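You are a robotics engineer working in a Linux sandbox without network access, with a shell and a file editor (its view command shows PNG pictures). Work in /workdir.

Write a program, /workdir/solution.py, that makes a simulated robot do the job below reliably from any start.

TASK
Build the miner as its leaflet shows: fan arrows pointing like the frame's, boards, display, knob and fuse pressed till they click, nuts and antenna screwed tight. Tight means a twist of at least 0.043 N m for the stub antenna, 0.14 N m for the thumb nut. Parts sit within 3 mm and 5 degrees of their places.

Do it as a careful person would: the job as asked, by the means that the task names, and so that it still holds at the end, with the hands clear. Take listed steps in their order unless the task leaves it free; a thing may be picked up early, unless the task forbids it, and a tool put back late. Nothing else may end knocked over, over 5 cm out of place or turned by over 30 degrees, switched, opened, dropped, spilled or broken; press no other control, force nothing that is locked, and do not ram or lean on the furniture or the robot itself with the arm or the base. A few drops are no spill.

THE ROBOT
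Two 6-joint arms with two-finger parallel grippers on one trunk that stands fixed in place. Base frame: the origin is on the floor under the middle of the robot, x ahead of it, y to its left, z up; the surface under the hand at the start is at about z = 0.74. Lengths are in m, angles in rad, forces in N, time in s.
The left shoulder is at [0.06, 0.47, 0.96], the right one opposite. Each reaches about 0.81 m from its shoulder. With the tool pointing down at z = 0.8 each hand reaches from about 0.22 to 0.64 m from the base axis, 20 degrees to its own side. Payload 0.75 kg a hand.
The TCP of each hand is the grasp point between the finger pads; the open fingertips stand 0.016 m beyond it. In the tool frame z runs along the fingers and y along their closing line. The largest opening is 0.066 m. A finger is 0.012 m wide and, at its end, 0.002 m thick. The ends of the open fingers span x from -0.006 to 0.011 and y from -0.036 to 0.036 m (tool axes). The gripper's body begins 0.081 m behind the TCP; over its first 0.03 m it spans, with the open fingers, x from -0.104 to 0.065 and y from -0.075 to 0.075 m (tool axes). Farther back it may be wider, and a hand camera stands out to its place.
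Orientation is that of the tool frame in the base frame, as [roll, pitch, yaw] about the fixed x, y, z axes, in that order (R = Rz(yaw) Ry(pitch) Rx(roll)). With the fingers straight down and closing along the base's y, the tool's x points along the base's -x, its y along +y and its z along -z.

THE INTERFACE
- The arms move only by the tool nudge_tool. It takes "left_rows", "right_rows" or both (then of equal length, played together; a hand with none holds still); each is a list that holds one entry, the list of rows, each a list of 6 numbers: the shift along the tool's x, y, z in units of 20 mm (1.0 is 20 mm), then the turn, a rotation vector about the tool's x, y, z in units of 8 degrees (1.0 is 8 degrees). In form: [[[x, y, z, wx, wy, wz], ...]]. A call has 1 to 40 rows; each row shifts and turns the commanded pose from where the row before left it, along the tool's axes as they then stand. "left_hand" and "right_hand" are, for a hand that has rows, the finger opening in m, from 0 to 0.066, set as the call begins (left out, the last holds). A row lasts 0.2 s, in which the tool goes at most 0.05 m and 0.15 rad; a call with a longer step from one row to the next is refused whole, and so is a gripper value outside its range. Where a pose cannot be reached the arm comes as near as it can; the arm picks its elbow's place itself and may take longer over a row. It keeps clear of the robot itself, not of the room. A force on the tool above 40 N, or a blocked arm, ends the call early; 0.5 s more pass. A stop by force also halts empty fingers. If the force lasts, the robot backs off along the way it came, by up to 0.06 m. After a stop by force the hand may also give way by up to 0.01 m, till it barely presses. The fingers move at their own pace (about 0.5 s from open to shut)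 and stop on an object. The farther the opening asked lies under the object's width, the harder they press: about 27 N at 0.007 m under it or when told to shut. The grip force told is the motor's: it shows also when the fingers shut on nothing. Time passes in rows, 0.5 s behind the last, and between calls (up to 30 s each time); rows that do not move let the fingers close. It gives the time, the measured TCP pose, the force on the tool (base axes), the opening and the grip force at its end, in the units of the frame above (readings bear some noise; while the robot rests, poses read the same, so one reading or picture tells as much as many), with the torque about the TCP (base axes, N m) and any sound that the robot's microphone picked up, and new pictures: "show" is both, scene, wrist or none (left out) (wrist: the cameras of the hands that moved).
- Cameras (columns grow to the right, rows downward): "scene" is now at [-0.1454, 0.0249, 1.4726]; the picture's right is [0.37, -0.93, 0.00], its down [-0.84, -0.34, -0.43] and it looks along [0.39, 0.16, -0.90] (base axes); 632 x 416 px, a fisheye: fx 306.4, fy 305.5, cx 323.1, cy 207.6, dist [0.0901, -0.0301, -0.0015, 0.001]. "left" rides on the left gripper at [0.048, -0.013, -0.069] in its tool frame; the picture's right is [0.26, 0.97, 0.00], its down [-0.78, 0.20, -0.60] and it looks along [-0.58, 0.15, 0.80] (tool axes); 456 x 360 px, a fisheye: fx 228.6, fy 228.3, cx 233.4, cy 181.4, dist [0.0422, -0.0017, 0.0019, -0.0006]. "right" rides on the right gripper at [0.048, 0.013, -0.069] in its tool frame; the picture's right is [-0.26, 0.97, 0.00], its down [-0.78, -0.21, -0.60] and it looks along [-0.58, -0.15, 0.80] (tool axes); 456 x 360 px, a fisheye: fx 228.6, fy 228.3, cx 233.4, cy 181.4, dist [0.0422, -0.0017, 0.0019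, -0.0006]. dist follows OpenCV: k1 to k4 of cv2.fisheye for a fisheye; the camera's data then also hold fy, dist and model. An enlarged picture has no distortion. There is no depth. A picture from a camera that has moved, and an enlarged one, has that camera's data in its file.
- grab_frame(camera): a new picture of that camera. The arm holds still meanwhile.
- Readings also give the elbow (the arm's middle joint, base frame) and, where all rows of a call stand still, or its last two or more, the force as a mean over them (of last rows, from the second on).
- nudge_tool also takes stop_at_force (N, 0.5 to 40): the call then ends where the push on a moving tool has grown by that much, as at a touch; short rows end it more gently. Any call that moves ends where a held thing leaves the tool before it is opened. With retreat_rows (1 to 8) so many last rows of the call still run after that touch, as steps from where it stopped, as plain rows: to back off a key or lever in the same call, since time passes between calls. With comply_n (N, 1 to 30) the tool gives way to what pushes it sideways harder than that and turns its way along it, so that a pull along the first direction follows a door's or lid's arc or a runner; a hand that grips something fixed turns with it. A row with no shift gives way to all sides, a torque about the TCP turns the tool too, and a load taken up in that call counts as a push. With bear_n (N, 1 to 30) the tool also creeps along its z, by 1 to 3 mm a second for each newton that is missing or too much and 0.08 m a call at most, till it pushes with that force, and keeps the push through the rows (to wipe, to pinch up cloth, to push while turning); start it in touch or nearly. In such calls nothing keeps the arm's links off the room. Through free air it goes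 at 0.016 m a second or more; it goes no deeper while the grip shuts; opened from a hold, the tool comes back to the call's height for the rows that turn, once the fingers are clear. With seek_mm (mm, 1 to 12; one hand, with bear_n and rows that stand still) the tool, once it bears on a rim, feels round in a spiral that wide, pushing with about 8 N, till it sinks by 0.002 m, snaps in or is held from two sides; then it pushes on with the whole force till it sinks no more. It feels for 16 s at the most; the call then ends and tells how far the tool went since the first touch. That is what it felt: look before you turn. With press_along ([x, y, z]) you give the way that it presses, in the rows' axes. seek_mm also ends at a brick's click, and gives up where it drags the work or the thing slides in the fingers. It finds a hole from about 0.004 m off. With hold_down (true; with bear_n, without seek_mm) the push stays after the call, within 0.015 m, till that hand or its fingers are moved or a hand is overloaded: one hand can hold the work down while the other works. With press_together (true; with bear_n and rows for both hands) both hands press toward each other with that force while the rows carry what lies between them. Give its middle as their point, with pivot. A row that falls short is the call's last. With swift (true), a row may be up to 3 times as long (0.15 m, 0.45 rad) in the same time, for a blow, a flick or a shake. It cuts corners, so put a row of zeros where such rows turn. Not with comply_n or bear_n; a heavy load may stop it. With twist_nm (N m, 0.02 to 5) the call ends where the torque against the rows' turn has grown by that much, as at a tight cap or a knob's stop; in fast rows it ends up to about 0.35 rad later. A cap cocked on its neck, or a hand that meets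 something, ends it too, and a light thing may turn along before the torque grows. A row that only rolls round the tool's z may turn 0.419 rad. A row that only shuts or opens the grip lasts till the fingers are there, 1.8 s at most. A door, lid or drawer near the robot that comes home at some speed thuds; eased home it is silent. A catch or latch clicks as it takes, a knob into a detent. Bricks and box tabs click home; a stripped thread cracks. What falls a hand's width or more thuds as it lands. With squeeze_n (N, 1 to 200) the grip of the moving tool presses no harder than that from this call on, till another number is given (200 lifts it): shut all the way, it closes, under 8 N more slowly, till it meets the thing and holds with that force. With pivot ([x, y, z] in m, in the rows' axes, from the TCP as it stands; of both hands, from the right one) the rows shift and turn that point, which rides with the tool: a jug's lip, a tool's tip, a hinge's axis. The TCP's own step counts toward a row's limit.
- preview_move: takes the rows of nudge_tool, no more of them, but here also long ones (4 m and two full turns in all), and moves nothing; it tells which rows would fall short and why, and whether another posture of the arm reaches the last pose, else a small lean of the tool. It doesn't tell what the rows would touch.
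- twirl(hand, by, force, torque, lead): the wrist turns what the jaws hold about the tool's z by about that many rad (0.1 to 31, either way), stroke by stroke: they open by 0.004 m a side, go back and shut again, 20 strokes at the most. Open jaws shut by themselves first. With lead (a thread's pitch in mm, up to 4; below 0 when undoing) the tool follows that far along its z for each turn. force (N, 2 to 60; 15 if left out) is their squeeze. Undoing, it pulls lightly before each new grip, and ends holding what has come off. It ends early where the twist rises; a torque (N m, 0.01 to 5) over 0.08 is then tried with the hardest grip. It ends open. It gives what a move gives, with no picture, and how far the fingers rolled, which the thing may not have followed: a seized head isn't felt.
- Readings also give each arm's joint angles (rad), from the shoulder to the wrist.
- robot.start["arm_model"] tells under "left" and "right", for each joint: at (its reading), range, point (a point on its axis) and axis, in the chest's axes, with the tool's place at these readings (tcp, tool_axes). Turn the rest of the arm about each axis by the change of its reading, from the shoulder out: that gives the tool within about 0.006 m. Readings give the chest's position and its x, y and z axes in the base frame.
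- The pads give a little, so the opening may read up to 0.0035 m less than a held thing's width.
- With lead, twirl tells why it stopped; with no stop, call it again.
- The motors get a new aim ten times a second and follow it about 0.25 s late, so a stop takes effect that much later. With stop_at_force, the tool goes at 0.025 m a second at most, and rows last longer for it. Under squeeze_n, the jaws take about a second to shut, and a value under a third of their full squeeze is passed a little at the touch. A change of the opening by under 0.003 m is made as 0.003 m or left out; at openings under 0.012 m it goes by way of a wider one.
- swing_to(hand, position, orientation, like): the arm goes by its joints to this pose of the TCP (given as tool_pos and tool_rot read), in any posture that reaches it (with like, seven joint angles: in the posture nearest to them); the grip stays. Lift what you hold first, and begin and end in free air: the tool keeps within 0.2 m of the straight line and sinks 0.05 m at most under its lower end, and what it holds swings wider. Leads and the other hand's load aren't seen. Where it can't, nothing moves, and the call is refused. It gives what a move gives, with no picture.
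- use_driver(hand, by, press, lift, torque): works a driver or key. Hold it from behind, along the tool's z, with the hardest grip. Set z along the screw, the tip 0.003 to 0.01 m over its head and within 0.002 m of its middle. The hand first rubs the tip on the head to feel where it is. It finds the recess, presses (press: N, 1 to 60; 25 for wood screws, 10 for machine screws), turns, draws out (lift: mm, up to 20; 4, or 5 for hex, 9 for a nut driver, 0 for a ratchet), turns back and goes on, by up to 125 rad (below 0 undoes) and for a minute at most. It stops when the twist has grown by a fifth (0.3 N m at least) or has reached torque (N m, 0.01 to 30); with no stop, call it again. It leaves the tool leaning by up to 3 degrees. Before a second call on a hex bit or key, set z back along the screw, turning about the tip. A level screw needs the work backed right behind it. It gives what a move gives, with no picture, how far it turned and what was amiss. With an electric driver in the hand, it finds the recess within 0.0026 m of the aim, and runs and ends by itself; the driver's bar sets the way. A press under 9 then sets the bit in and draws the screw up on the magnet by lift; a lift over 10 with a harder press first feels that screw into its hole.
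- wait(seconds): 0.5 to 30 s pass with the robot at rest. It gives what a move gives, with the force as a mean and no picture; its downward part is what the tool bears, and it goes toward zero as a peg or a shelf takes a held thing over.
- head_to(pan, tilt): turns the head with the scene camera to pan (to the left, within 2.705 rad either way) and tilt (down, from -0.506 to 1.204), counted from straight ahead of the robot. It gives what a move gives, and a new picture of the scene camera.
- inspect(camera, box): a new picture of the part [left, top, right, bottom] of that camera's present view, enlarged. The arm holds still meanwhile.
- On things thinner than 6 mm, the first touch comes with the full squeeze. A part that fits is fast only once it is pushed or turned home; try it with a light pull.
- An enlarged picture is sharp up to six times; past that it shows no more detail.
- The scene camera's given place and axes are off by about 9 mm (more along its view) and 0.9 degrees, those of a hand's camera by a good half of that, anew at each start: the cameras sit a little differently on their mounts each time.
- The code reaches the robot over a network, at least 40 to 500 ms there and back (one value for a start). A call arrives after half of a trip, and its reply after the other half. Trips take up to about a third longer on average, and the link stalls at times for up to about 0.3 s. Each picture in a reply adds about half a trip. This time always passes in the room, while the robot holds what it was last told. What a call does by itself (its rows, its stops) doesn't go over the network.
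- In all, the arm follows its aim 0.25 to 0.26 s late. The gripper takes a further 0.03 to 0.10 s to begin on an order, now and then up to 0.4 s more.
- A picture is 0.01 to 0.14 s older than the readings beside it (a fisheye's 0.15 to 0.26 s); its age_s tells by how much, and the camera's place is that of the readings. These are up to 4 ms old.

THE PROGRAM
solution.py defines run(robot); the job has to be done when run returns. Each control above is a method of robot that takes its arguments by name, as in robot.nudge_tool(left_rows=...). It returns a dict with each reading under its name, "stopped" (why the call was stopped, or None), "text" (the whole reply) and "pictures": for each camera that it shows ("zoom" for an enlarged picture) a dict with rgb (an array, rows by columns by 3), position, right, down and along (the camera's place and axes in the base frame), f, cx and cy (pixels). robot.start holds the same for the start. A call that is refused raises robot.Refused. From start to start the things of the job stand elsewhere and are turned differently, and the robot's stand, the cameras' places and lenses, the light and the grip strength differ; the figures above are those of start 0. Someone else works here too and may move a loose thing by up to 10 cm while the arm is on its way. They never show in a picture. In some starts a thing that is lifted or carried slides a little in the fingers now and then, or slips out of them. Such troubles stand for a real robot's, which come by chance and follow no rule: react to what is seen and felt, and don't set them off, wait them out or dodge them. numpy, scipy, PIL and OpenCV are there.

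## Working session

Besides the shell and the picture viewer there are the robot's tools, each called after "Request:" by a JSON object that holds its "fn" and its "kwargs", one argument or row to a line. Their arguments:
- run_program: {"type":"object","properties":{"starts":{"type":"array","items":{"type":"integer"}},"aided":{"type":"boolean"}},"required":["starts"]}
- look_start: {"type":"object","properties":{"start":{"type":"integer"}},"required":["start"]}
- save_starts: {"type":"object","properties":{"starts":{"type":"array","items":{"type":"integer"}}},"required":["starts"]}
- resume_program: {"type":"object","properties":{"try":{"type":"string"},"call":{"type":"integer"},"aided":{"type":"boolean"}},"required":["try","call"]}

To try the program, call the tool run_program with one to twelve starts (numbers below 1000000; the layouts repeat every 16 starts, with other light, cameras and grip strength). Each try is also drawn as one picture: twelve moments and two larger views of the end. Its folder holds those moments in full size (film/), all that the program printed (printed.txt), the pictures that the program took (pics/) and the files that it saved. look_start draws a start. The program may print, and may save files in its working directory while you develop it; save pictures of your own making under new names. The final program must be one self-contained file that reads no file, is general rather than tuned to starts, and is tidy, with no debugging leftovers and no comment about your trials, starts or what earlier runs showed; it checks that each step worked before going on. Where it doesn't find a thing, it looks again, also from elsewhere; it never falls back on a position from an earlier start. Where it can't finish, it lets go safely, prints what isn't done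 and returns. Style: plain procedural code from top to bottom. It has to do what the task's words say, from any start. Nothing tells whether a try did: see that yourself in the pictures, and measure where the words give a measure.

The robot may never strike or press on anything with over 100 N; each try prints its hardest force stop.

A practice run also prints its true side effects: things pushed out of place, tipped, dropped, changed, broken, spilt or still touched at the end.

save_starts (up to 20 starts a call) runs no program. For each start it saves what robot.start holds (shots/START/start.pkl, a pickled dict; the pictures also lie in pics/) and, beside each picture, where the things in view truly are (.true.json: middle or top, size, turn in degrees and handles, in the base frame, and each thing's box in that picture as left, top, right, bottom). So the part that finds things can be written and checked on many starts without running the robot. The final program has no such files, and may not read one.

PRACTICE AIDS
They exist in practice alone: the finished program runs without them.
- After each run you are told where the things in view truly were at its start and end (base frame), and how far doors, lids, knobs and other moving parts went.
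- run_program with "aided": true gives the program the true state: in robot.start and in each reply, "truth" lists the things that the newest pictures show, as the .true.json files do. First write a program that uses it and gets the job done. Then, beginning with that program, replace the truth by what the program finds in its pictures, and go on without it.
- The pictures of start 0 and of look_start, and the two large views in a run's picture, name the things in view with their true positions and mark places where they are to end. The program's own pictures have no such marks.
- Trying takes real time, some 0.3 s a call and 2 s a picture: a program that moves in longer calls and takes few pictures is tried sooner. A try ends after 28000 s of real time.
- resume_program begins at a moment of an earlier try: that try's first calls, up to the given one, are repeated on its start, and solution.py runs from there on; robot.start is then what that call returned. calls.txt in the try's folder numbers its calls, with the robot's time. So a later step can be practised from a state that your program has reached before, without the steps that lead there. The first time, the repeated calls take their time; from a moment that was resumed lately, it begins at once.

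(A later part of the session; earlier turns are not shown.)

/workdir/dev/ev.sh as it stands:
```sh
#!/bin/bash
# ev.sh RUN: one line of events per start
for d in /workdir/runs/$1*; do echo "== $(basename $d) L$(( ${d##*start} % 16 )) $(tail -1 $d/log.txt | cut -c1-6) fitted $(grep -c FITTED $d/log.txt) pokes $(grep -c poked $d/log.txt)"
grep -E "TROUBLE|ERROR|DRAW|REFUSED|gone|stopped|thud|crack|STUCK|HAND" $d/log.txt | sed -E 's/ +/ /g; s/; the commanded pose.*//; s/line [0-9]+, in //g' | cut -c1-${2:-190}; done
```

Request:
{"fn": "run_program", "kwargs": {
  "starts": [140,142,128,129,131,133]
}}

```text
start 140: the program ran to its end; ended at 2332 s after 1139 calls; force stops 0; side effects: none; picture: runs/091_start140/film.png
truly, at the start (base frame, m): miner frame middle [0.533, 0.154, 0.786], turned 178.0 degrees; case fan middle [0.367, 0.487, 0.77], turned 79.0 degrees; case fan middle [0.473, 0.401, 0.77], turned -98.0 degrees; fan guard middle [0.487, 0.285, 0.78], turned -90.0 degrees; fan guard middle [0.515, 0.285, 0.78], turned -90.0 degrees; copper bus bar middle [0.55, 0.016, 0.744], turned -123.0 degrees; copper bus bar middle [0.452, -0.25, 0.744], turned 61.0 degrees; side panel middle [0.543, 0.285, 0.784], turned -90.0 degrees; side panel middle [0.571, 0.285, 0.784], turned -90.0 degrees; top deck middle [0.477, -0.048, 0.758], turned -151.0 degrees; hash board middle [0.265, 0.138, 0.78], turned -102.0 degrees; hash board middle [0.3, 0.131, 0.78], turned -102.0 degrees; hash board middle [0.335, 0.123, 0.78], turned -102.0 degrees; thumb nut middle [0.421, 0.087, 0.746], turned -90.0 degrees; control board middle [0.561, -0.173, 0.751], turned -175.0 degrees; display module middle [0.575, -0.346, 0.744], turned -55.0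 degrees
truly, at the end (base frame, m): miner frame middle [0.298, -0.02, 0.786], turned -2.0 degrees; case fan middle [0.232, -0.017, 0.784], turned -2.0 degrees; case fan middle [0.364, -0.022, 0.784], turned -2.0 degrees; fan guard middle [0.218, -0.016, 0.789], turned 88.0 degrees; fan guard middle [0.379, -0.022, 0.789], turned -92.0 degrees; copper bus bar middle [0.268, -0.019, 0.819], turned 178.0 degrees; side panel middle [0.3, 0.02, 0.785], turned -2.0 degrees; side panel middle [0.297, -0.059, 0.785], turned -2.0 degrees; top deck middle [0.298, -0.019, 0.838], turned -2.0 degrees; hash board middle [0.298, -0.023, 0.786], turned -2.0 degrees; hash board middle [0.299, -0.001, 0.786], turned -2.0 degrees; hash board middle [0.297, -0.045, 0.786], turned -2.0 degrees; thumb nut middle [0.37, 0.016, 0.833], turned 141.0 degrees; thumb nut middle [0.227, -0.055, 0.833], turned -176.0 degrees; control board middle [0.291, -0.035, 0.842], turned -2.0 degrees; display module middle [0.281, -0.034, 0.842], turned -3.0 degrees
The miner is built.

start 142: the program ran to its end; ended at 2141 s after 1230 calls; force stops 2, the hardest at 40 N; side effects: none; picture: runs/091_start142/film.png
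truly, at the start (base frame, m): miner frame middle [0.415, -0.1, 0.786], turned -90.0 degrees; case fan middle [0.396, 0.284, 0.77], turned 166.0 degrees; case fan middle [0.53, 0.304, 0.77], turned -47.0 degrees; fan guard middle [0.455, 0.129, 0.78], turned -82.0 degrees; fan guard middle [0.483, 0.133, 0.78], turned -82.0 degrees; copper bus bar middle [0.284, -0.057, 0.744], turned 91.0 degrees; copper bus bar middle [0.537, -0.106, 0.744], turned -17.0 degrees; side panel middle [0.511, 0.136, 0.784], turned -82.0 degrees; side panel middle [0.539, 0.14, 0.784], turned -82.0 degrees; top deck middle [0.424, -0.573, 0.754], turned -5.0 degrees; hash board middle [0.258, 0.107, 0.78], turned -61.0 degrees; hash board middle [0.29, 0.125, 0.78], turned -61.0 degrees; hash board middle [0.321, 0.142, 0.78], turned -61.0 degrees; thumb nut middle [0.349, -0.244, 0.746], turned -41.0 degrees; thumb nut middle [0.418, -0.374, 0.746], turned 48.0 degrees; control board middle [0.594, -0.377, 0.748], turned 123.0 degrees
truly, at the end (base frame, m): miner frame middle [0.299, -0.014, 0.786], turned -2.0 degrees; case fan middle [0.232, -0.011, 0.784], turned -2.0 degrees; case fan middle [0.365, -0.018, 0.784], turned -3.0 degrees; fan guard middle [0.218, -0.01, 0.789], turned 88.0 degrees; fan guard middle [0.379, -0.018, 0.789], turned -93.0 degrees; copper bus bar middle [0.328, -0.016, 0.819], turned -2.0 degrees; copper bus bar middle [0.269, -0.014, 0.819], turned -2.0 degrees; side panel middle [0.3, 0.025, 0.785], turned -3.0 degrees; side panel middle [0.297, -0.054, 0.785], turned -3.0 degrees; top deck middle [0.299, -0.014, 0.838], turned -2.0 degrees; hash board middle [0.298, -0.018, 0.786], turned -2.0 degrees; hash board middle [0.299, 0.004, 0.786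], turned -2.0 degrees; hash board middle [0.297, -0.04, 0.786], turned -2.0 degrees; thumb nut middle [0.37, 0.02, 0.833], turned -44.0 degrees; thumb nut middle [0.227, -0.049, 0.833], turned -29.0 degrees; control board middle [0.292, -0.03, 0.842], turned -2.0 degrees
The miner is built.

start 128: the program ran to its end; ended at 2724 s after 1456 calls; force stops 0; side effects: none; picture: runs/091_start128/film.png
truly, at the start (base frame, m): miner frame middle [0.415, 0.1, 0.786], turned -90.0 degrees; case fan middle [0.554, 0.406, 0.77], turned -65.0 degrees; case fan middle [0.279, 0.442, 0.77], turned -6.0 degrees; fan guard middle [0.402, 0.287, 0.78], turned -96.0 degrees; fan guard middle [0.43, 0.285, 0.78], turned -96.0 degrees; copper bus bar middle [0.508, -0.003, 0.744], turned 111.0 degrees; copper bus bar middle [0.516, 0.052, 0.744], turned -116.0 degrees; side panel middle [0.457, 0.282, 0.784], turned -96.0 degrees; side panel middle [0.485, 0.279, 0.784], turned -96.0 degrees; top deck middle [0.47, -0.131, 0.766], turned -95.0 degrees; hash board middle [0.213, 0.251, 0.78], turned -103.0 degrees; hash board middle [0.248, 0.243, 0.78], turned -103.0 degrees; hash board middle [0.283, 0.235, 0.78], turned -103.0 degrees; thumb nut middle [0.565, -0.134, 0.746], turned 134.0 degrees; control board middle [0.36, -0.132, 0.748], turned 22.0 degrees; display module middle [0.61, -0.321, 0.744], turned 60.0 degrees
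truly, at the end (base frame, m): miner frame middle [0.274, 0.051, 0.786], turned 91.0 degrees; case fan middle [0.273, 0.118, 0.784], turned 92.0 degrees; case fan middle [0.276, -0.016, 0.784], turned 92.0 degrees; fan guard middle [0.272, 0.132, 0.789], turned -179.0 degrees; fan guard middle [0.277, -0.03, 0.789], turned 2.0 degrees; side panel middle [0.235, 0.05, 0.785], turned 91.0 degrees; side panel middle [0.314, 0.052, 0.785], turned 92.0 degrees; top deck middle [0.274, 0.051, 0.838], turned 91.0 degrees; hash board middle [0.278, 0.051, 0.786], turned 92.0 degrees; hash board middle [0.256, 0.051, 0.786], turned 92.0 degrees; hash board middle [0.3, 0.052, 0.786], turned 91.0 degrees; thumb nut middle [0.314, -0.018, 0.833], turned -161.0 degrees; thumb nut middle [0.234, 0.12, 0.833], turned -72.0 degrees; control board middle [0.29, 0.045, 0.842], turned 91.0 degrees; display module middle [0.29, 0.035, 0.843], turned 91.0 degrees; speed knob middle [0.287, 0.065, 0.847], turned -87.0 degrees
Stopped: something is in the way of the right arm
Not fitted: fuse (1)

start 129: the program ran to its end; ended at 1822 s after 817 calls; force stops 0; side effects: none; picture: runs/091_start129/film.png
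truly, at the start (base frame, m): miner frame middle [0.464, -0.045, 0.786], turned -47.0 degrees; case fan middle [0.278, 0.193, 0.77], turned 158.0 degrees; case fan middle [0.326, 0.386, 0.77], turned 111.0 degrees; fan guard middle [0.443, 0.18, 0.78], turned -101.0 degrees; fan guard middle [0.471, 0.175, 0.78], turned -101.0 degrees; copper bus bar middle [0.456, -0.37, 0.744], turned 20.0 degrees; copper bus bar middle [0.29, -0.539, 0.744], turned 178.0 degrees; side panel middle [0.498, 0.17, 0.784], turned -101.0 degrees; side panel middle [0.526, 0.165, 0.784], turned -101.0 degrees; top deck middle [0.274, -0.244, 0.76], turned -59.0 degrees; hash board middle [0.239, 0.076, 0.78], turned -117.0 degrees; hash board middle [0.271, 0.06, 0.78], turned -117.0 degrees; hash board middle [0.303, 0.044, 0.78], turned -117.0 degrees; thumb nut middle [0.527, -0.167, 0.746], turned 77.0 degrees; control board middle [0.601, -0.346, 0.748], turned -150.0 degrees; display module middle [0.684, -0.41, 0.744], turned -44.0 degrees
truly, at the end (base frame, m): miner frame middle [0.367, -0.04, 0.786], turned 58.0 degrees; case fan middle [0.403, 0.016, 0.784], turned 58.0 degrees; case fan middle [0.331, -0.096, 0.784], turned 58.0 degrees; fan guard middle [0.41, 0.028, 0.789], turned -32.0 degrees; fan guard middle [0.324, -0.108, 0.789], turned -32.0 degrees; copper bus bar middle [0.383, -0.015, 0.819], turned -122.0 degrees; side panel middle [0.334, -0.019, 0.785], turned -122.0 degrees; side panel middle [0.4, -0.062, 0.785], turned -122.0 degrees; top deck middle [0.366, -0.04, 0.838], turned 57.0 degrees; hash board middle [0.351, -0.03, 0.786], turned 58.0 degrees; hash board middle [0.37, -0.042, 0.786], turned 58.0 degrees; hash board middle [0.388, -0.054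, 0.786], turned 57.0 degrees; thumb nut middle [0.361, -0.12, 0.833], turned 29.0 degrees; thumb nut middle [0.483, -0.445, 0.746], turned -165.0 degrees; control board middle [0.601, -0.346, 0.748], turned -150.0 degrees; display module middle [0.684, -0.41, 0.744], turned -44.0 degrees
Stopped: a straight move leaves the arm's reach
Not fitted: thumb nut (1), control board (1), display (1), knob (1), antenna (1), fuse (1)

start 131: the program ran to its end; ended at 2265 s after 1245 calls; force stops 0; side effects: none; picture: runs/091_start131/film.png
truly, at the start (base frame, m): miner frame middle [0.426, 0.094, 0.786], turned 28.0 degrees; case fan middle [0.433, 0.546, 0.77], turned -71.0 degrees; case fan middle [0.563, 0.433, 0.77], turned -16.0 degrees; fan guard middle [0.434, 0.285, 0.78], turned -79.0 degrees; fan guard middle [0.462, 0.29, 0.78], turned -79.0 degrees; copper bus bar middle [0.422, -0.416, 0.744], turned 43.0 degrees; copper bus bar middle [0.567, -0.178, 0.744], turned -53.0 degrees; side panel middle [0.489, 0.295, 0.784], turned -79.0 degrees; side panel middle [0.517, 0.301, 0.784], turned -79.0 degrees; top deck middle [0.372, -0.371, 0.763], turned -168.0 degrees; hash board middle [0.202, 0.307, 0.78], turned -96.0 degrees; hash board middle [0.238, 0.303, 0.78], turned -96.0 degrees; hash board middle [0.274, 0.299, 0.78], turned -96.0 degrees; thumb nut middle [0.492, -0.023, 0.746], turned -169.0 degrees; control board middle [0.437, -0.131, 0.75], turned -67.0 degrees; display module middle [0.63, -0.198, 0.744], turned 19.0 degrees
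truly, at the end (base frame, m): miner frame middle [0.317, 0.035, 0.786], turned 20.0 degrees; case fan middle [0.254, 0.013, 0.784], turned 20.0 degrees; case fan middle [0.379, 0.058, 0.784], turned 20.0 degrees; fan guard middle [0.393, 0.063, 0.789], turned 110.0 degrees; fan guard middle [0.241, 0.008, 0.789], turned 110.0 degrees; copper bus bar middle [0.288, 0.026, 0.819], turned 19.0 degrees; side panel middle [0.303, 0.072, 0.785], turned 20.0 degrees; side panel middle [0.33, -0.002, 0.785], turned 20.0 degrees; top deck middle [0.317, 0.036, 0.838], turned 20.0 degrees; hash board middle [0.326, 0.011, 0.786], turned 20.0 degrees; hash board middle [0.311, 0.053, 0.786], turned 20.0 degrees; hash board middle [0.318, 0.032, 0.786], turned 20.0 degrees; thumb nut middle [0.37, 0.095, 0.833], turned -53.0 degrees; thumb nut middle [0.264, -0.024, 0.833], turned 12.0 degrees; control board middle [0.317, 0.019, 0.842], turned 20.0 degrees; display module middle [0.307, 0.015, 0.843], turned 20.0 degrees
The miner is built.

start 133: the program ran to its end; ended at 2461 s after 1340 calls; force stops 1, the hardest at 49 N; side effects: none; picture: runs/091_start133/film.png
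truly, at the start (base frame, m): miner frame middle [0.491, -0.066, 0.786], turned -83.0 degrees; case fan middle [0.326, 0.345, 0.77], turned 48.0 degrees; case fan middle [0.672, 0.205, 0.77], turned 98.0 degrees; fan guard middle [0.486, 0.195, 0.78], turned -92.0 degrees; fan guard middle [0.514, 0.194, 0.78], turned -92.0 degrees; copper bus bar middle [0.727, -0.369, 0.744], turned -134.0 degrees; copper bus bar middle [0.612, -0.078, 0.744], turned 17.0 degrees; side panel middle [0.542, 0.193, 0.784], turned -92.0 degrees; side panel middle [0.57, 0.192, 0.784], turned -92.0 degrees; top deck middle [0.486, -0.228, 0.763], turned 7.0 degrees; hash board middle [0.312, 0.201, 0.78], turned -120.0 degrees; hash board middle [0.343, 0.183, 0.78], turned -120.0 degrees; hash board middle [0.374, 0.165, 0.78], turned -120.0 degrees; thumb nut middle [0.601, 0.015, 0.746], turned -155.0 degrees; control board middle [0.255, -0.426, 0.758], turned 151.0 degrees; display module middle [0.482, -0.468, 0.744], turned 27.0 degrees
truly, at the end (base frame, m): miner frame middle [0.271, 0.003, 0.786], turned 71.0 degrees; case fan middle [0.293, 0.067, 0.784], turned 71.0 degrees; case fan middle [0.25, -0.06, 0.784], turned 71.0 degrees; fan guard middle [0.297, 0.08, 0.789], turned 161.0 degrees; fan guard middle [0.245, -0.073, 0.789], turned -19.0 degrees; side panel middle [0.234, 0.016, 0.785], turned 71.0 degrees; side panel middle [0.309, -0.01, 0.785], turned -109.0 degrees; top deck middle [0.271, 0.003, 0.838], turned 71.0 degrees; hash board middle [0.275, 0.002, 0.786], turned 71.0 degrees; hash board middle [0.254, 0.009, 0.786], turned 72.0 degrees; hash board middle [0.296, -0.005, 0.786], turned 71.0 degrees; thumb nut middle [0.258, 0.082, 0.833],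 turned 86.0 degrees; thumb nut middle [0.285, -0.075, 0.833], turned -92.0 degrees; control board middle [0.285, -0.008, 0.842], turned 71.0 degrees; display module middle [0.281, -0.017, 0.842], turned 71.0 degrees; speed knob middle [0.289, 0.012, 0.847], turned 20.0 degrees
The miner is built.
```

```bash
cd /workdir && cp -r src /tmp/src_091 && dev/ev.sh 091 170 | cut -c1-220
```

```text
== 091_start128 L0 [1858] fitted 18 pokes 28
[ 183] DRAW board rack [7.14 0. 0. ] [62. 62.79 62. 63.18 62. ]
[1468] TROUBLE something is in the way of the right arm
[1545] TROUBLE something is in the way of the right arm
[1608] TROUBLE something is in the way of the right arm
[1666] TROUBLE something is in the way of the right arm
[1719] TROUBLE something is in the way of the right arm
[1776] TROUBLE something is in the way of the right arm
[1841] TROUBLE something is in the way of the right arm
[1841] STUCK something is in the way of the right arm
== 091_start129 L1 [1083] fitted 13 pokes 14
[ 953] TROUBLE something is in the way of the right hand
[ 975] TROUBLE a straight move leaves the arm's reach
[ 995] TROUBLE a straight move leaves the arm's reach
[1014] TROUBLE a straight move leaves the arm's reach
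[1032] TROUBLE a straight move leaves the arm's reach
[1052] TROUBLE a straight move leaves the arm's reach
[1072] TROUBLE a straight move leaves the arm's reach
[1072] STUCK a straight move leaves the arm's reach
== 091_start131 L3 [1513] fitted 19 pokes 19
[ 183] DRAW board rack [21.1 0. 0. ] [85.58 87.58 84. 88.79 85.18]
[ 550] TROUBLE the bus bar is not where it was
== 091_start133 L5 [1635] fitted 19 pokes 21
[ 714] TROUBLE the deck is not where it was
[1212] REFUSED it found no way there; nothing moved
[1213] REFUSED it found no way there; nothing moved
[1214] REFUSED it found no way there; nothing moved
[1215] call 1010 swing_to stopped (right hand): the force on the tool passed its limit at 49 N (the readings are from after the stop) (hand on the robot's body)
[1215] TROUBLE something is in the way of the right arm
[1579] TROUBLE something is in the way of the left arm
== 091_start140 L12 [1513] fitted 19 pokes 19
[1264] TROUBLE the antenna is not where it was
== 091_start142 L14 [1457] fitted 19 pokes 21
[1362] call 1132 nudge_tool stopped in row 1 (right hand): the force on the tool passed its limit at 40 N (the readings are from after the stop)
[1363] TROUBLE the fingers missed the fuse
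[1380] call 1156 swing_to stopped (right hand): the force on the tool passed its limit at 40 N (the readings are from after the stop)
[1380] TROUBLE something is in the way of the right arm
```

```bash
cd /workdir && cat src/55_motion.py src/65_plan.py src/80_job.py
```

```text
# ---------------------------------------------------------------- talking to the robot

def read_pose(reply, name):
    return pose(reply[name + "_tool_pos"], Rotation.from_euler("xyz", reply[name + "_tool_rot"]).as_matrix())


def take_readings(job, reply):
    for arm in job.arms:
        told = np.delete(reply[arm.name + "_joint angles"], 2)
        solved = joints_for(arm.side, read_pose(reply, arm.name))
        arm.q = solved if np.abs(solved - told).max() < 1.0 * DEG else told
        arm.opening = reply[arm.name + "_opening"] / MM
        arm.squeeze = reply[arm.name + "_finger_force"]
        arm.force = np.array(reply[arm.name + "_contact_force"])
        arm.twist = reply[arm.name + "_torque"][2]


def call(job, control, **arguments):
    reply = getattr(job.robot, control)(**arguments)
    called(job, control, arguments, reply)  #D
    if control != "inspect":
        take_readings(job, reply)
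        job.clicks += "snap" in reply["text"] or "click" in reply["text"]
        for arm in job.arms if reply["stopped"] else ():
            lose_aim(arm)
    return reply


def tool(arm):
    return true_tool(arm, arm.q)


def other(job, arm):
    return job.arms[arm is job.arms[0]]


# ---------------------------------------------------------------- moving an arm

def on_grid(T):
    """A pose as the robot stores it, so that the commanded pose can be followed without drift."""
    angles = np.round(Rotation.from_matrix(T[:3, :3]).as_euler("xyz"), 3)
    return np.round(T[:3, 3], 4), angles


def aim_pose(arm, aim):
    p, angles = on_grid(tool_at(arm.side, aim))
    return pose(p, Rotation.from_euler("xyz", angles).as_matrix())


def rows_to(A, B):
    step = gap(A, B)
    n = int(max(norm(step[:3]) / 0.048, norm(step[3:]) / 0.145)) + 1
    rows = []
    for k in range(n):
        R = moved(A, step * k / n)[:3, :3]
        rows.append(np.r_[R.T @ step[:3] / 0.02, R.T @ step[3:] / (8 * DEG)] / n)
    return rows


def play(job, arm, aims, rest=1, opening=None, **options):
    """Commands the joint angles `aims`, a row each, and then stands still for `rest` rows."""
    rows = []
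    for aim in aims:
        rows += rows_to(aim_pose(arm, arm.aim), aim_pose(arm, aim))
        arm.aim = aim
    rows += [np.zeros(6)] * rest
    if opening is not None:
        options[arm.name + "_hand"] = float(np.clip(opening, 0, 66)) * MM
    while rows:
        reply = call(job, "nudge_tool", **{arm.name + "_rows": [np.array(rows[:40]).tolist()]}, **options)
        rows = rows[40:]
        if reply["stopped"]:
            break
    return reply


def lose_aim(arm):
    """After the robot has moved the command by itself, it is known only from the readings."""
    arm.goal, arm.lead, arm.sure = arm.q.copy(), np.zeros(6), False
    arm.aim = arm.goal - sag(arm.side, arm.goal)


def lead_to(arm, q):
    """The command for the next posture, which lies ahead of it by the joints' sag and friction."""
    arm.lead = np.clip(arm.lead + 3 * (q - arm.goal), -PLAY, PLAY)
    arm.goal = q
    return q - sag(arm.side, q) + arm.lead


def check_move(job, mover, reply):
    """Raises Trouble if a hand has lost its load, or if something has held up the arm that moved."""
    stop = reply["stopped"] or ""
    for arm in job.arms:
        if arm.held and (arm.opening < max(arm.width - 6, 0.35) or ("left the" in stop and "(%s" % other(job, arm).name not in stop)):
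            thing, arm.held = arm.held, None
            lose(job, thing)
            raise Trouble("the %s has slipped from the %s hand" % (thing.name, arm.name))
    if (stop and "left the" not in stop) or norm((tool(mover) - true_tool(mover, mover.goal))[:3, 3]) > 30 * MM:
        lose_aim(mover)
        raise Trouble("something is in the way of the %s arm" % mover.name)


def glide(job, arm, q):
    """Goes straight to a posture by the joints, which is exact and also makes the commanded pose known."""
    aim = lead_to(arm, q)
    p, angles = on_grid(tool_at(arm.side, aim))
    try:
        reply = call(job, "swing_to", hand=arm.name, position=p.tolist(), orientation=angles.tolist(),
                     like=np.insert(aim, 2, 0).tolist())
        if not reply["stopped"]:
            arm.aim, arm.sure = aim, True
    except job.robot.Refused as e:
        log('  REFUSED', e)  #D
        reply = play(job, arm, np.linspace(arm.aim, aim, int(np.abs(aim - arm.aim).max() / 0.13) + 2)[1:])
    check_move(job, arm, reply)


def follow(job, arm, path, calm=False, **options):
    """Takes the joints through a path of postures.

    With `calm` the command falls back at the end, so that the arm does not creep on while pictures are taken."""
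    aims = [lead_to(arm, q) for q in path]
    if calm:
        aims += [aims[-1]] * 3 + [aims[-1] - 0.8 * arm.lead]
        arm.lead = 0.2 * arm.lead
    check_move(job, arm, play(job, arm, aims, **options))


def eased(n):
    t = np.arange(1, n + 1) / n
    return t - 0.8 * np.sin(2 * np.pi * t) / (2 * np.pi)


def straight(arm, start, T, pace):
    """The postures of a straight line between two tool poses, about `pace` millimetres apart."""
    step = gap(start, T)
    n = int(max(norm(step[:3]) / (pace * MM), norm(step[3:]) / min(0.08, pace * DEG))) + 1
    return posture(arm, np.array([moved(start, t * step) for t in eased(n)]))


def line(job, arm, *stations, pace=8, **options):
    """Goes in straight lines through some tool poses."""
    path = np.vstack([straight(arm, A, B, pace) for A, B in zip((true_tool(arm, arm.goal), *stations), stations)])
    if leeway(arm, path).min() < -0.1:
        raise Trouble("a straight move leaves the arm's reach")
    follow(job, arm, path, **options)


def set_fingers(job, arm, opening, rows=4, **options):
    return play(job, arm, [], rest=rows, opening=opening, **options)


def nudge(job, arm, shift):
    glide(job, arm, posture(arm, shifted(true_tool(arm, arm.goal), shift * MM)))


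def lack(arm, T, points):
    """How far some points of the tool are beside, and how far over, where they would be at the pose T, in millimetres."""
    error = (apply(tool(arm), points) - apply(T, points)) / MM
    return norm(error[:, :2]).max(), error[:, 2].mean()


def arrive(job, arm, T, points, within):
    """Comes down to the tool pose T, again and again, till the readings put `points` where they belong.

    Each stroke turns every joint through its friction in the same way, so what it lacks repeats and can be learnt."""
    down = posture(arm, T) - posture(arm, raised(T, 9))
    way = np.where((down < -0.1 * DEG) & (np.arange(6) != 1), -1, 1)
    stroke = way * np.maximum(way * down, LEAST_STROKE)
    for k in range(10):
        q = posture(arm, moved(T, arm.bias))
        glide(job, arm, q - stroke)
        glide(job, arm, q)
        aside, over = lack(arm, T, points)
        log('    arrive', k, round(over, 1), round(aside, 1))  #D
        if aside < within * (1 + 0.1 * k) and abs(over) < 1.2:
            return
        if k and max(aside, over) > (12 if k == 1 else 5):
            raise Trouble("something is in the way of the %s hand" % arm.name)
        arm.bias = np.clip(arm.bias + max(1 / (k + 1), 0.3) * gap(tool(arm), T), -MOST_BIAS, MOST_BIAS)


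def bear(job, arm, q, force, **options):
    """Commands the posture q and as much beyond it as the joints give way when the tool pushes with `force`."""
    reached = tool_at(arm.side, q + np.vstack([np.zeros(6), 1e-5 * np.eye(6)]))
    tips = carried(reached, FINGERTIPS[None, :3, 3])[:, 0]
    torque = (tips[1:] - tips[0]) @ force / 1e-5
    aim = q - sag(arm.side, q) + torque / STIFFNESS + np.clip(torque / STIFFNESS, -PLAY, PLAY)
    return play(job, arm, arm.aim + eased(3)[:, None] * (aim - arm.aim), **options)

# ---------------------------------------------------------------- keeping clear

STAND = model([box(DARK, -300, 185, -700, 700, 700, 835)])
LINK = model([box(DARK, -30, 330, -32, 32, -32, 32)])
FAR = 50 * MM


@lru_cache(None)
def hand_dots(side, opening):
    """Points on a hand, and the extra room that each of them needs."""
    solids = hand_model(side, opening).solids
    tips, rest = dotted(model(solids[:12]), 5), dotted(model(solids[12:]), 18)
    return np.vstack([tips, rest]), np.r_[np.clip(-0.08 * tips[:, 2], 0, 4 * MM), np.full(len(rest), 7 * MM)]


def distances(points, obstacles):
    """How far each point is from the nearest obstacle, up to FAR."""
    flat = points.reshape(-1, 3)
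    nearest = np.full(len(flat), FAR)
    for m, T in obstacles:
        corners = apply(T, m.outline)
        i = np.flatnonzero(((flat > corners.min(0) - FAR) & (flat < corners.max(0) + FAR)).all(1))
        local = apply(inv(T), flat[i])
        for centre, half in zip(m.centres, m.halves) if len(i) else ():
            d = np.abs(local - centre) - half
            nearest[i] = np.minimum(nearest[i], norm(np.maximum(d, 0)) + np.minimum(d.max(1), 0))
    return nearest.reshape(points.shape[:-1])


def arm_bodies(arm, q):
    elbow, wrist, _ = linkage(arm.side, q)
    d, T = wrist - elbow, true_tool(arm, q)
    bodies = [(hand_model(arm.side, round(arm.opening)), T),
              (LINK, pose(elbow, rz(np.arctan2(d[1], d[0])) @ ry(-np.arcsin(d[2] / FOREARM))))]
    return bodies + ([(arm.held.model, T @ arm.grip)] if arm.held else [])


def known_things(job, skip=()):
    return [(t.model, t.T) for t in job.things if t.state != "held" and not any(t is s for s in skip)]


def obstacles(job, skip=()):
    return [(STAND, pose())] + job.scenery + known_things(job, skip)


def hand_room(arm, T, opening, things):
    """The room that is left round the hand at each of the tool poses T."""
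    dots, extra = hand_dots(arm.side, round(opening))
    points = carried(T, dots)
    return (np.minimum(distances(points, things), points[..., 2] - TABLE) - extra).min(-1)


def room_between(arm, q, opening, bodies):
    """The room, scaled to compare with other rooms, that an arm in each of the postures q leaves to the other arm's bodies."""
    elbow, wrist, _ = linkage(arm.side, q)
    dots, extra = hand_dots(arm.side, round(opening))
    hand = (distances(carried(true_tool(arm, q), dots[::3]), bodies) - extra[::3]).min(-1)
    return np.minimum(3 * (hand - 25 * MM), 10 * (distances(np.linspace(elbow, wrist, 7, axis=-2), bodies).min(-1) - 37 * MM))


def rooms(job, arm, q, opening=None, busy=()):
    """The room round the hand, the forearm and the load (rows) in each of the postures q; the other arm may also go to `busy`."""
    T, things, second = true_tool(arm, q), obstacles(job), other(job, arm)
    neighbour = [body for p in (second.q, *busy) for body in arm_bodies(second, p)]
    elbow, wrist, _ = linkage(arm.side, q)
    opening = arm.opening if opening is None else opening
    room = [hand_room(arm, T, opening, things), room_between(arm, q, opening, neighbour),
            10 * (distances(np.linspace(elbow, wrist, 7, axis=-2), things).min(-1) - 37 * MM)]
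    if arm.held:
        points = carried(T @ arm.grip, arm.held.kind.dots)
        room += [np.minimum(distances(points, things), points[..., 2] - TABLE).min(-1), distances(points, neighbour).min(-1)]
    return np.array(room)


def arm_room(job, arm, q, opening=None, busy=()):
    return rooms(job, arm, q, opening, busy).min(0)


def route(arm, goal, rise, lift, pace):
    """Postures from the arm's present one to `goal`, in an arc that raises the tool by `rise` and the shoulder by `lift`."""
    t = np.linspace(0, 1, 200)[:, None]
    across = np.clip((t - 0.15) / 0.7, 0, 1) if rise or lift else t
    path = arm.goal + (3 - 2 * across) * across ** 2 * (goal - arm.goal)
    arc = np.sin(np.minimum(4 * np.minimum(t, 1 - t), 1) * np.pi / 2)
    higher = path + wrap(posture(arm, shifted(true_tool(arm, path), rise * MM * arc * UP)) - path)
    path = np.clip(higher, np.minimum(path, LOWEST_JOINTS + 0.06), np.maximum(path, HIGHEST_JOINTS - 0.06))
    path[:, 1:2] -= lift * arc
    T = tool_at(arm.side, path)
    steps = gap(T[:-1], T[1:])
    rows = np.r_[0, np.cumsum(np.maximum(norm(steps[:, :3]) / 0.025, norm(steps[:, 3:]) / 0.08) / pace + 1e-9)]
    marks = eased(int(rows[-1]) + 2) * rows[-1]
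    return np.array([np.interp(marks, rows, joint) for joint in path.T]).T


def passes(job, arm, goal, pace=1.4, narrowly=True, **options):
    """Goes to a posture if there is a way there through free air. Tells whether there was."""
    if not arm.sure:
        glide(job, arm, arm.goal)
    if np.abs(goal - arm.goal).max() < 1e-3 and not options:
        return True
    opening = max(arm.opening, options.get("opening", 0))
    ends, tried = np.array([arm.goal, goal]), []
    at_ends = rooms(job, arm, ends, opening)[..., None] - 2 * MM
    for rise, lift in ((0, 0), (35, 0), (0, 0.12), (70, 0), (40, 0.15), (110, 0), (0, 0.3), (80, 0.2), (40, 0.4), (120, 0.35)):
        path = route(arm, goal, rise, lift, pace)
        steps = np.r_[path, (path[1:] + path[:-1]) / 2]
        away = norm(tool_at(arm.side, steps)[:, :3, 3] - tool_at(arm.side, ends)[:, None, :3, 3])
        room = rooms(job, arm, steps, opening)
        wanted = np.minimum(20 * MM, (at_ends + np.maximum(away - 40 * MM, 0) / 4).min(1))
        if (room >= wanted).all():
            break
        tried.append(((room - np.minimum(wanted - 2 * MM, 8 * MM)).min(), path))
    else:
        spare, path = max(tried, key=lambda t: t[0])
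        if spare < 0 or not narrowly:
            return False
    follow(job, arm, path, **options)
    return True


def travel(job, arm, goal, **options):
    """Goes to a posture, after parking the other arm if the way is not wide open."""
    if not passes(job, arm, goal, narrowly=False, **options):
        passes(job, other(job, arm), PARKED)
        if not passes(job, arm, goal, **options):
            raise Trouble("there is no free way for the %s arm" % arm.name)


def make_way(job, arm, postures):
    """Parks the other arm if it stands near any of these postures."""
    second = other(job, arm)
    if room_between(arm, np.array(postures), 66, arm_bodies(second, second.q)).min() < 20 * MM and not passes(job, second, PARKED):
        raise Trouble("the %s arm cannot make way" % second.name)


PARKED = np.array([-0.4, -0.41, 1.86, 0.0, 1.7, -0.4])


# ---------------------------------------------------------------- places to look from

def viewpoints(arm, target, ranges):
    """Free postures in which the hand's camera sees `target` past the fingers, and the camera's places."""
    yaw, lean, aside, away = (a.ravel() for a in np.meshgrid(
        np.arange(0, 360, 20) * DEG, np.arange(-45, 31, 15) * DEG, np.array([-20, 0, 20]) * DEG, ranges))
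    R = pointing_down(yaw, lean) @ rx(aside)
    camera = moved(arm.eye.mount, arm.eye.error)[:3, 3]
    T = pose(target - (R @ (camera + away[:, None] * unit(np.array([-0.3, 0.08 * arm.side, 0.95])))[..., None])[..., 0], R)
    q = posture(arm, T)
    good = (leeway(arm, q) > 0.03) & (T[:, 0, 3] > 0.22) & (T[:, 2, 3] > TABLE + 0.04)
    return q[good], carried(T[good], camera[None])[:, 0]


def watch(job, arm, points, busy, slope=30, ranges=(0.17, 0.22, 0.28, 0.36)):
    """Brings a hand's camera to where it looks down on some points, while the other arm works in the postures `busy`."""
    target, second = points.mean(0), other(job, arm)
    postures, places = viewpoints(arm, target, ranges)
    d, behind = unit(places - target), unit((eye_pose(job.head)[:3, 3] - target) * (1, 1, 0))
    cost = (((np.arcsin(d[:, 2]) - slope * DEG) / (15 * DEG)) ** 2 + 1.5 * (d @ behind) ** 2 + 10 * norm(places - target)
            + 0.3 * norm(postures - arm.goal))
    order = np.argsort(cost)[:250]
    sight = unit(places[order, None] - points)[:, :, None] * np.geomspace(8 * MM, 0.16, 12)[:, None] + points[:, None]
    blocked = (distances(sight, obstacles(job) + arm_bodies(second, busy[0])) < 0).any(-1).mean(-1)
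    order = order[np.argsort(cost[order] + 4 * blocked)]
    for k in range(0, len(order), 25):
        for i in order[k:k + 25][arm_room(job, arm, postures[order[k:k + 25]], busy=busy) > 22 * MM][:2]:
            log('  watch', d[i], norm(places[i] - target), cost[i])  #D
            if passes(job, arm, postures[i], calm=True):
                return
    passes(job, arm, PARKED)


def park(job):
    for arm in sorted(job.arms, key=lambda a: -tool(a)[2, 3]):
        travel(job, arm, PARKED, **({} if arm.held else {"opening": 66}))


# ---------------------------------------------------------------- the job

COVERS = ("deck", "control board")


def carry_out(job, plan):
    if np.isinf(plan.cost):
        raise Trouble("no hand can take the part where it has to go")
    log('PLAN', plan.action.__name__, plan.thing.name, plan.arm.name, {k: v for k, v in vars(plan).items() if k in ('grasp', 'next_grasp', 'room')}, 'cost', round(plan.cost, 1), plan.thing.T[:2, 3], [getattr(plan, k)[:3, 3] for k in ('spot', 'meeting') if hasattr(plan, k)])  #D
    job.surveyed = False
    if plan.thing.state == "loose" and plan.action not in (shove, screw_on):
        pick(job, plan)
    plan.action(job, plan)


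def lying_on(job, thing):
    above = apply(thing.T, thing.kind.dots) + np.arange(2, 30, 3)[:, None, None] * MM * UP
    return [t for name in COVERS for t in loose(job, name)
            if t is not thing and thing.name != "deck" and distances(above, [(t.model, t.T)]).min() < 1 * MM]


def hindrances(job, name):
    """The loose parts that may hide or hem in the parts of this sort, the likeliest first."""
    if not loose(job, name):
        return [t for cover_name in COVERS for t in loose(job, cover_name) if on_table(t.kind, t.T) is t.T]
    dots = np.vstack([apply(t.T, t.kind.dots) for t in loose(job, name)])
    movable = [t for t in job.things if t.state == "loose" and t.name != name and t.kind and t.kind.rests]
    gaps = [distances(dots, [(t.model, t.T)]).min() for t in movable]
    return [t for part in loose(job, name) for t in lying_on(job, part)] + [movable[i] for i in np.argsort(gaps) if gaps[i] < 45 * MM]


def next_plan(job, name):
    """The next move toward fitting a part of this sort. Any move but the fitting itself needs a fresh survey of the table."""
    for held in [arm.held for arm in job.arms if arm.held]:
        plan = best_plan(job, [held]) if held.name == name else NO_PLAN
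        return aside_plan(job, held) if np.isinf(plan.cost) else plan
    if not loose(job, name) and job.surveyed:
        look_around(job, name)
    for thing in filter(on_its_thread, loose(job, name)):
        return direct_plan(job, thing)
    for fan in [t for t in loose(job, name) if t.name == "fan" and t.tumbled]:
        find_arrow(job, fan)
    free = [t for t in loose(job, name) if t.rack is miner(job)[0]] or [t for t in loose(job, name) if not lying_on(job, t)]
    plan = best_plan(job, free) if job.surveyed else cheapest(direct_plan(job, thing) for thing in free)
    if not job.surveyed and plan.cost > FERRY_COST:
        survey(job)
        return next_plan(job, name)
    for thing in hindrances(job, name) + free:
        if np.isinf(plan.cost):
            plan = aside_plan(job, thing, [(thing.model, thing.T)])
    if np.isinf(plan.cost):
        plan = cheapest(shove_plan(job, thing) for thing in free if not thing.rack)
    if np.isinf(plan.cost):
        job.lost.append(name)
        raise Trouble(("no hand can take the %s to its place" if loose(job, name) else "a %s is not to be found") % name)
    return plan


def free_racks(job):
    """Draws a rack away from the robot's stand if the fingers could not get at all that is in it."""
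    for rack in [t for t in racks(job) if len(racked(job, t)) > 1]:
        parts = racked(job, rack)
        lacks = STAND.high[0] + 37 * MM - min(t.T[0, 3] for t in parts)
        if lacks > 0:
            shifts = min(lacks + 6 * MM, 32 * MM) * np.array([(1, y, 0) for y in (0, 0.5, -0.5, 0.9, -0.9)])
            room = footprint_room(table_map(obstacles(job, [rack] + parts)[1:]), rack.model, shifted(rack.T, shifts))
            plan = easiest_pick(job, max(parts, key=lambda t: t.T[0, 3]))
            log('DRAW', rack.name, shifts[np.minimum(room, 10 * MM).argmax()] / MM, room / MM)  #D
            draw_rack(job, plan, shifts[np.minimum(room, 10 * MM).argmax()])


def find_frame(job):
    for held in [arm.held for arm in job.arms if arm.held]:
        carry_out(job, aside_plan(job, held))
    if not job.surveyed:
        survey(job)
    look_around(job, "frame")
    if lacking(job, "frame"):
        raise Trouble("the frame is not to be found")
    return loose(job, "frame")[0]


def get_ready(job):
    """Learns the errors of arms and cameras, and then takes stock of the table."""
    for arm in sorted(job.arms, key=lambda a: -a.side * tool(a)[1, 3]):
        glide(job, arm, PARKED)
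    frame = find_frame(job)
    for arm in job.arms:
        sight_fingers(job, arm)
    learn_errors(job, frame, 9)
    job.things = [frame]
    survey(job)
    for name in RACKED:
        look_around(job, name)
    stage(job, 'ready')  #D


def set_up_frame(job):
    """Brings the frame to where both hands reach it, first clearing that place."""
    frame = find_frame(job)
    free_racks(job)
    place, done = work_place(job, frame), []
    for thing in [t for part in place.first for t in lying_on(job, part) + [part]]:
        if not any(thing is t for t in done):
            carry_out(job, aside_plan(job, thing, [(MINER, place.T)]))
            done.append(thing)
    if place.new:
        carry_out(job, ferry_plan(job, frame, place.T[None], lambda spots, scene: np.zeros(1)))
    if norm((frame.T - landmark(job, job.mark))[:3, 3]) > 20 * MM:
        learn_errors(job, frame, 4)
    frame.state = "fitted"
    stage(job, 'frame')  #D


def fit_all(job, k):
    for _ in range(16):
        if not free_seats(job, k):
            return
        carry_out(job, next_plan(job, k.name))
        stage(job, k.name.replace(' ', ''))  #D
    raise Stuck("no hand can take the %s to its place" % k.name)


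def get_clear(job):
    """Takes the hands up from whatever they are at, opening those that pinch something without carrying it."""
    for arm in job.arms:
        if not arm.held and arm.squeeze > 5 and arm.opening > 0.35:
            set_fingers(job, arm, arm.opening + 10, rows=3)
        if not arm.sure:
            glide(job, arm, arm.goal)
        lift_clear(job, arm, 0)


def persevere(job, step, *arguments):
    """Does a step of the job. After each mishap it gets clear, takes a fresh look at the table and goes on from there."""
    for attempt in range(7):
        try:
            if attempt:
                get_clear(job)
                survey(job)
            return step(job, *arguments)
        except Trouble as trouble:
            job.trouble = str(trouble)
            log('TROUBLE', trouble); stage(job, 'trouble')  #D
    raise Stuck(job.trouble)


def withdraw(job):
    """Sets down what the hands hold and parks them. If there is no way to do that, they just open."""
    try:
        get_clear(job)
        for held in [arm.held for arm in job.arms if arm.held]:
            carry_out(job, aside_plan(job, held))
        park(job)
    except (Trouble, job.robot.Refused):
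        for arm in job.arms:
            set_fingers(job, arm, arm.opening + 12)


def run(robot):
    job = new_job(robot)
    try:
        persevere(job, get_ready)
        persevere(job, set_up_frame)
        for k in list(KINDS.values())[1:]:
            persevere(job, fit_all, k)
    except (Stuck, robot.Refused) as reason:
        print("Stopped:", reason)
        log('STUCK', reason)  #D
    withdraw(job)
    undone = ["%s (%d)" % (k.name, len(free_seats(job, k))) for k in KINDS.values() if free_seats(job, k)]
    print("Not fitted: " + ", ".join(undone) if undone else "The miner is built.")
```

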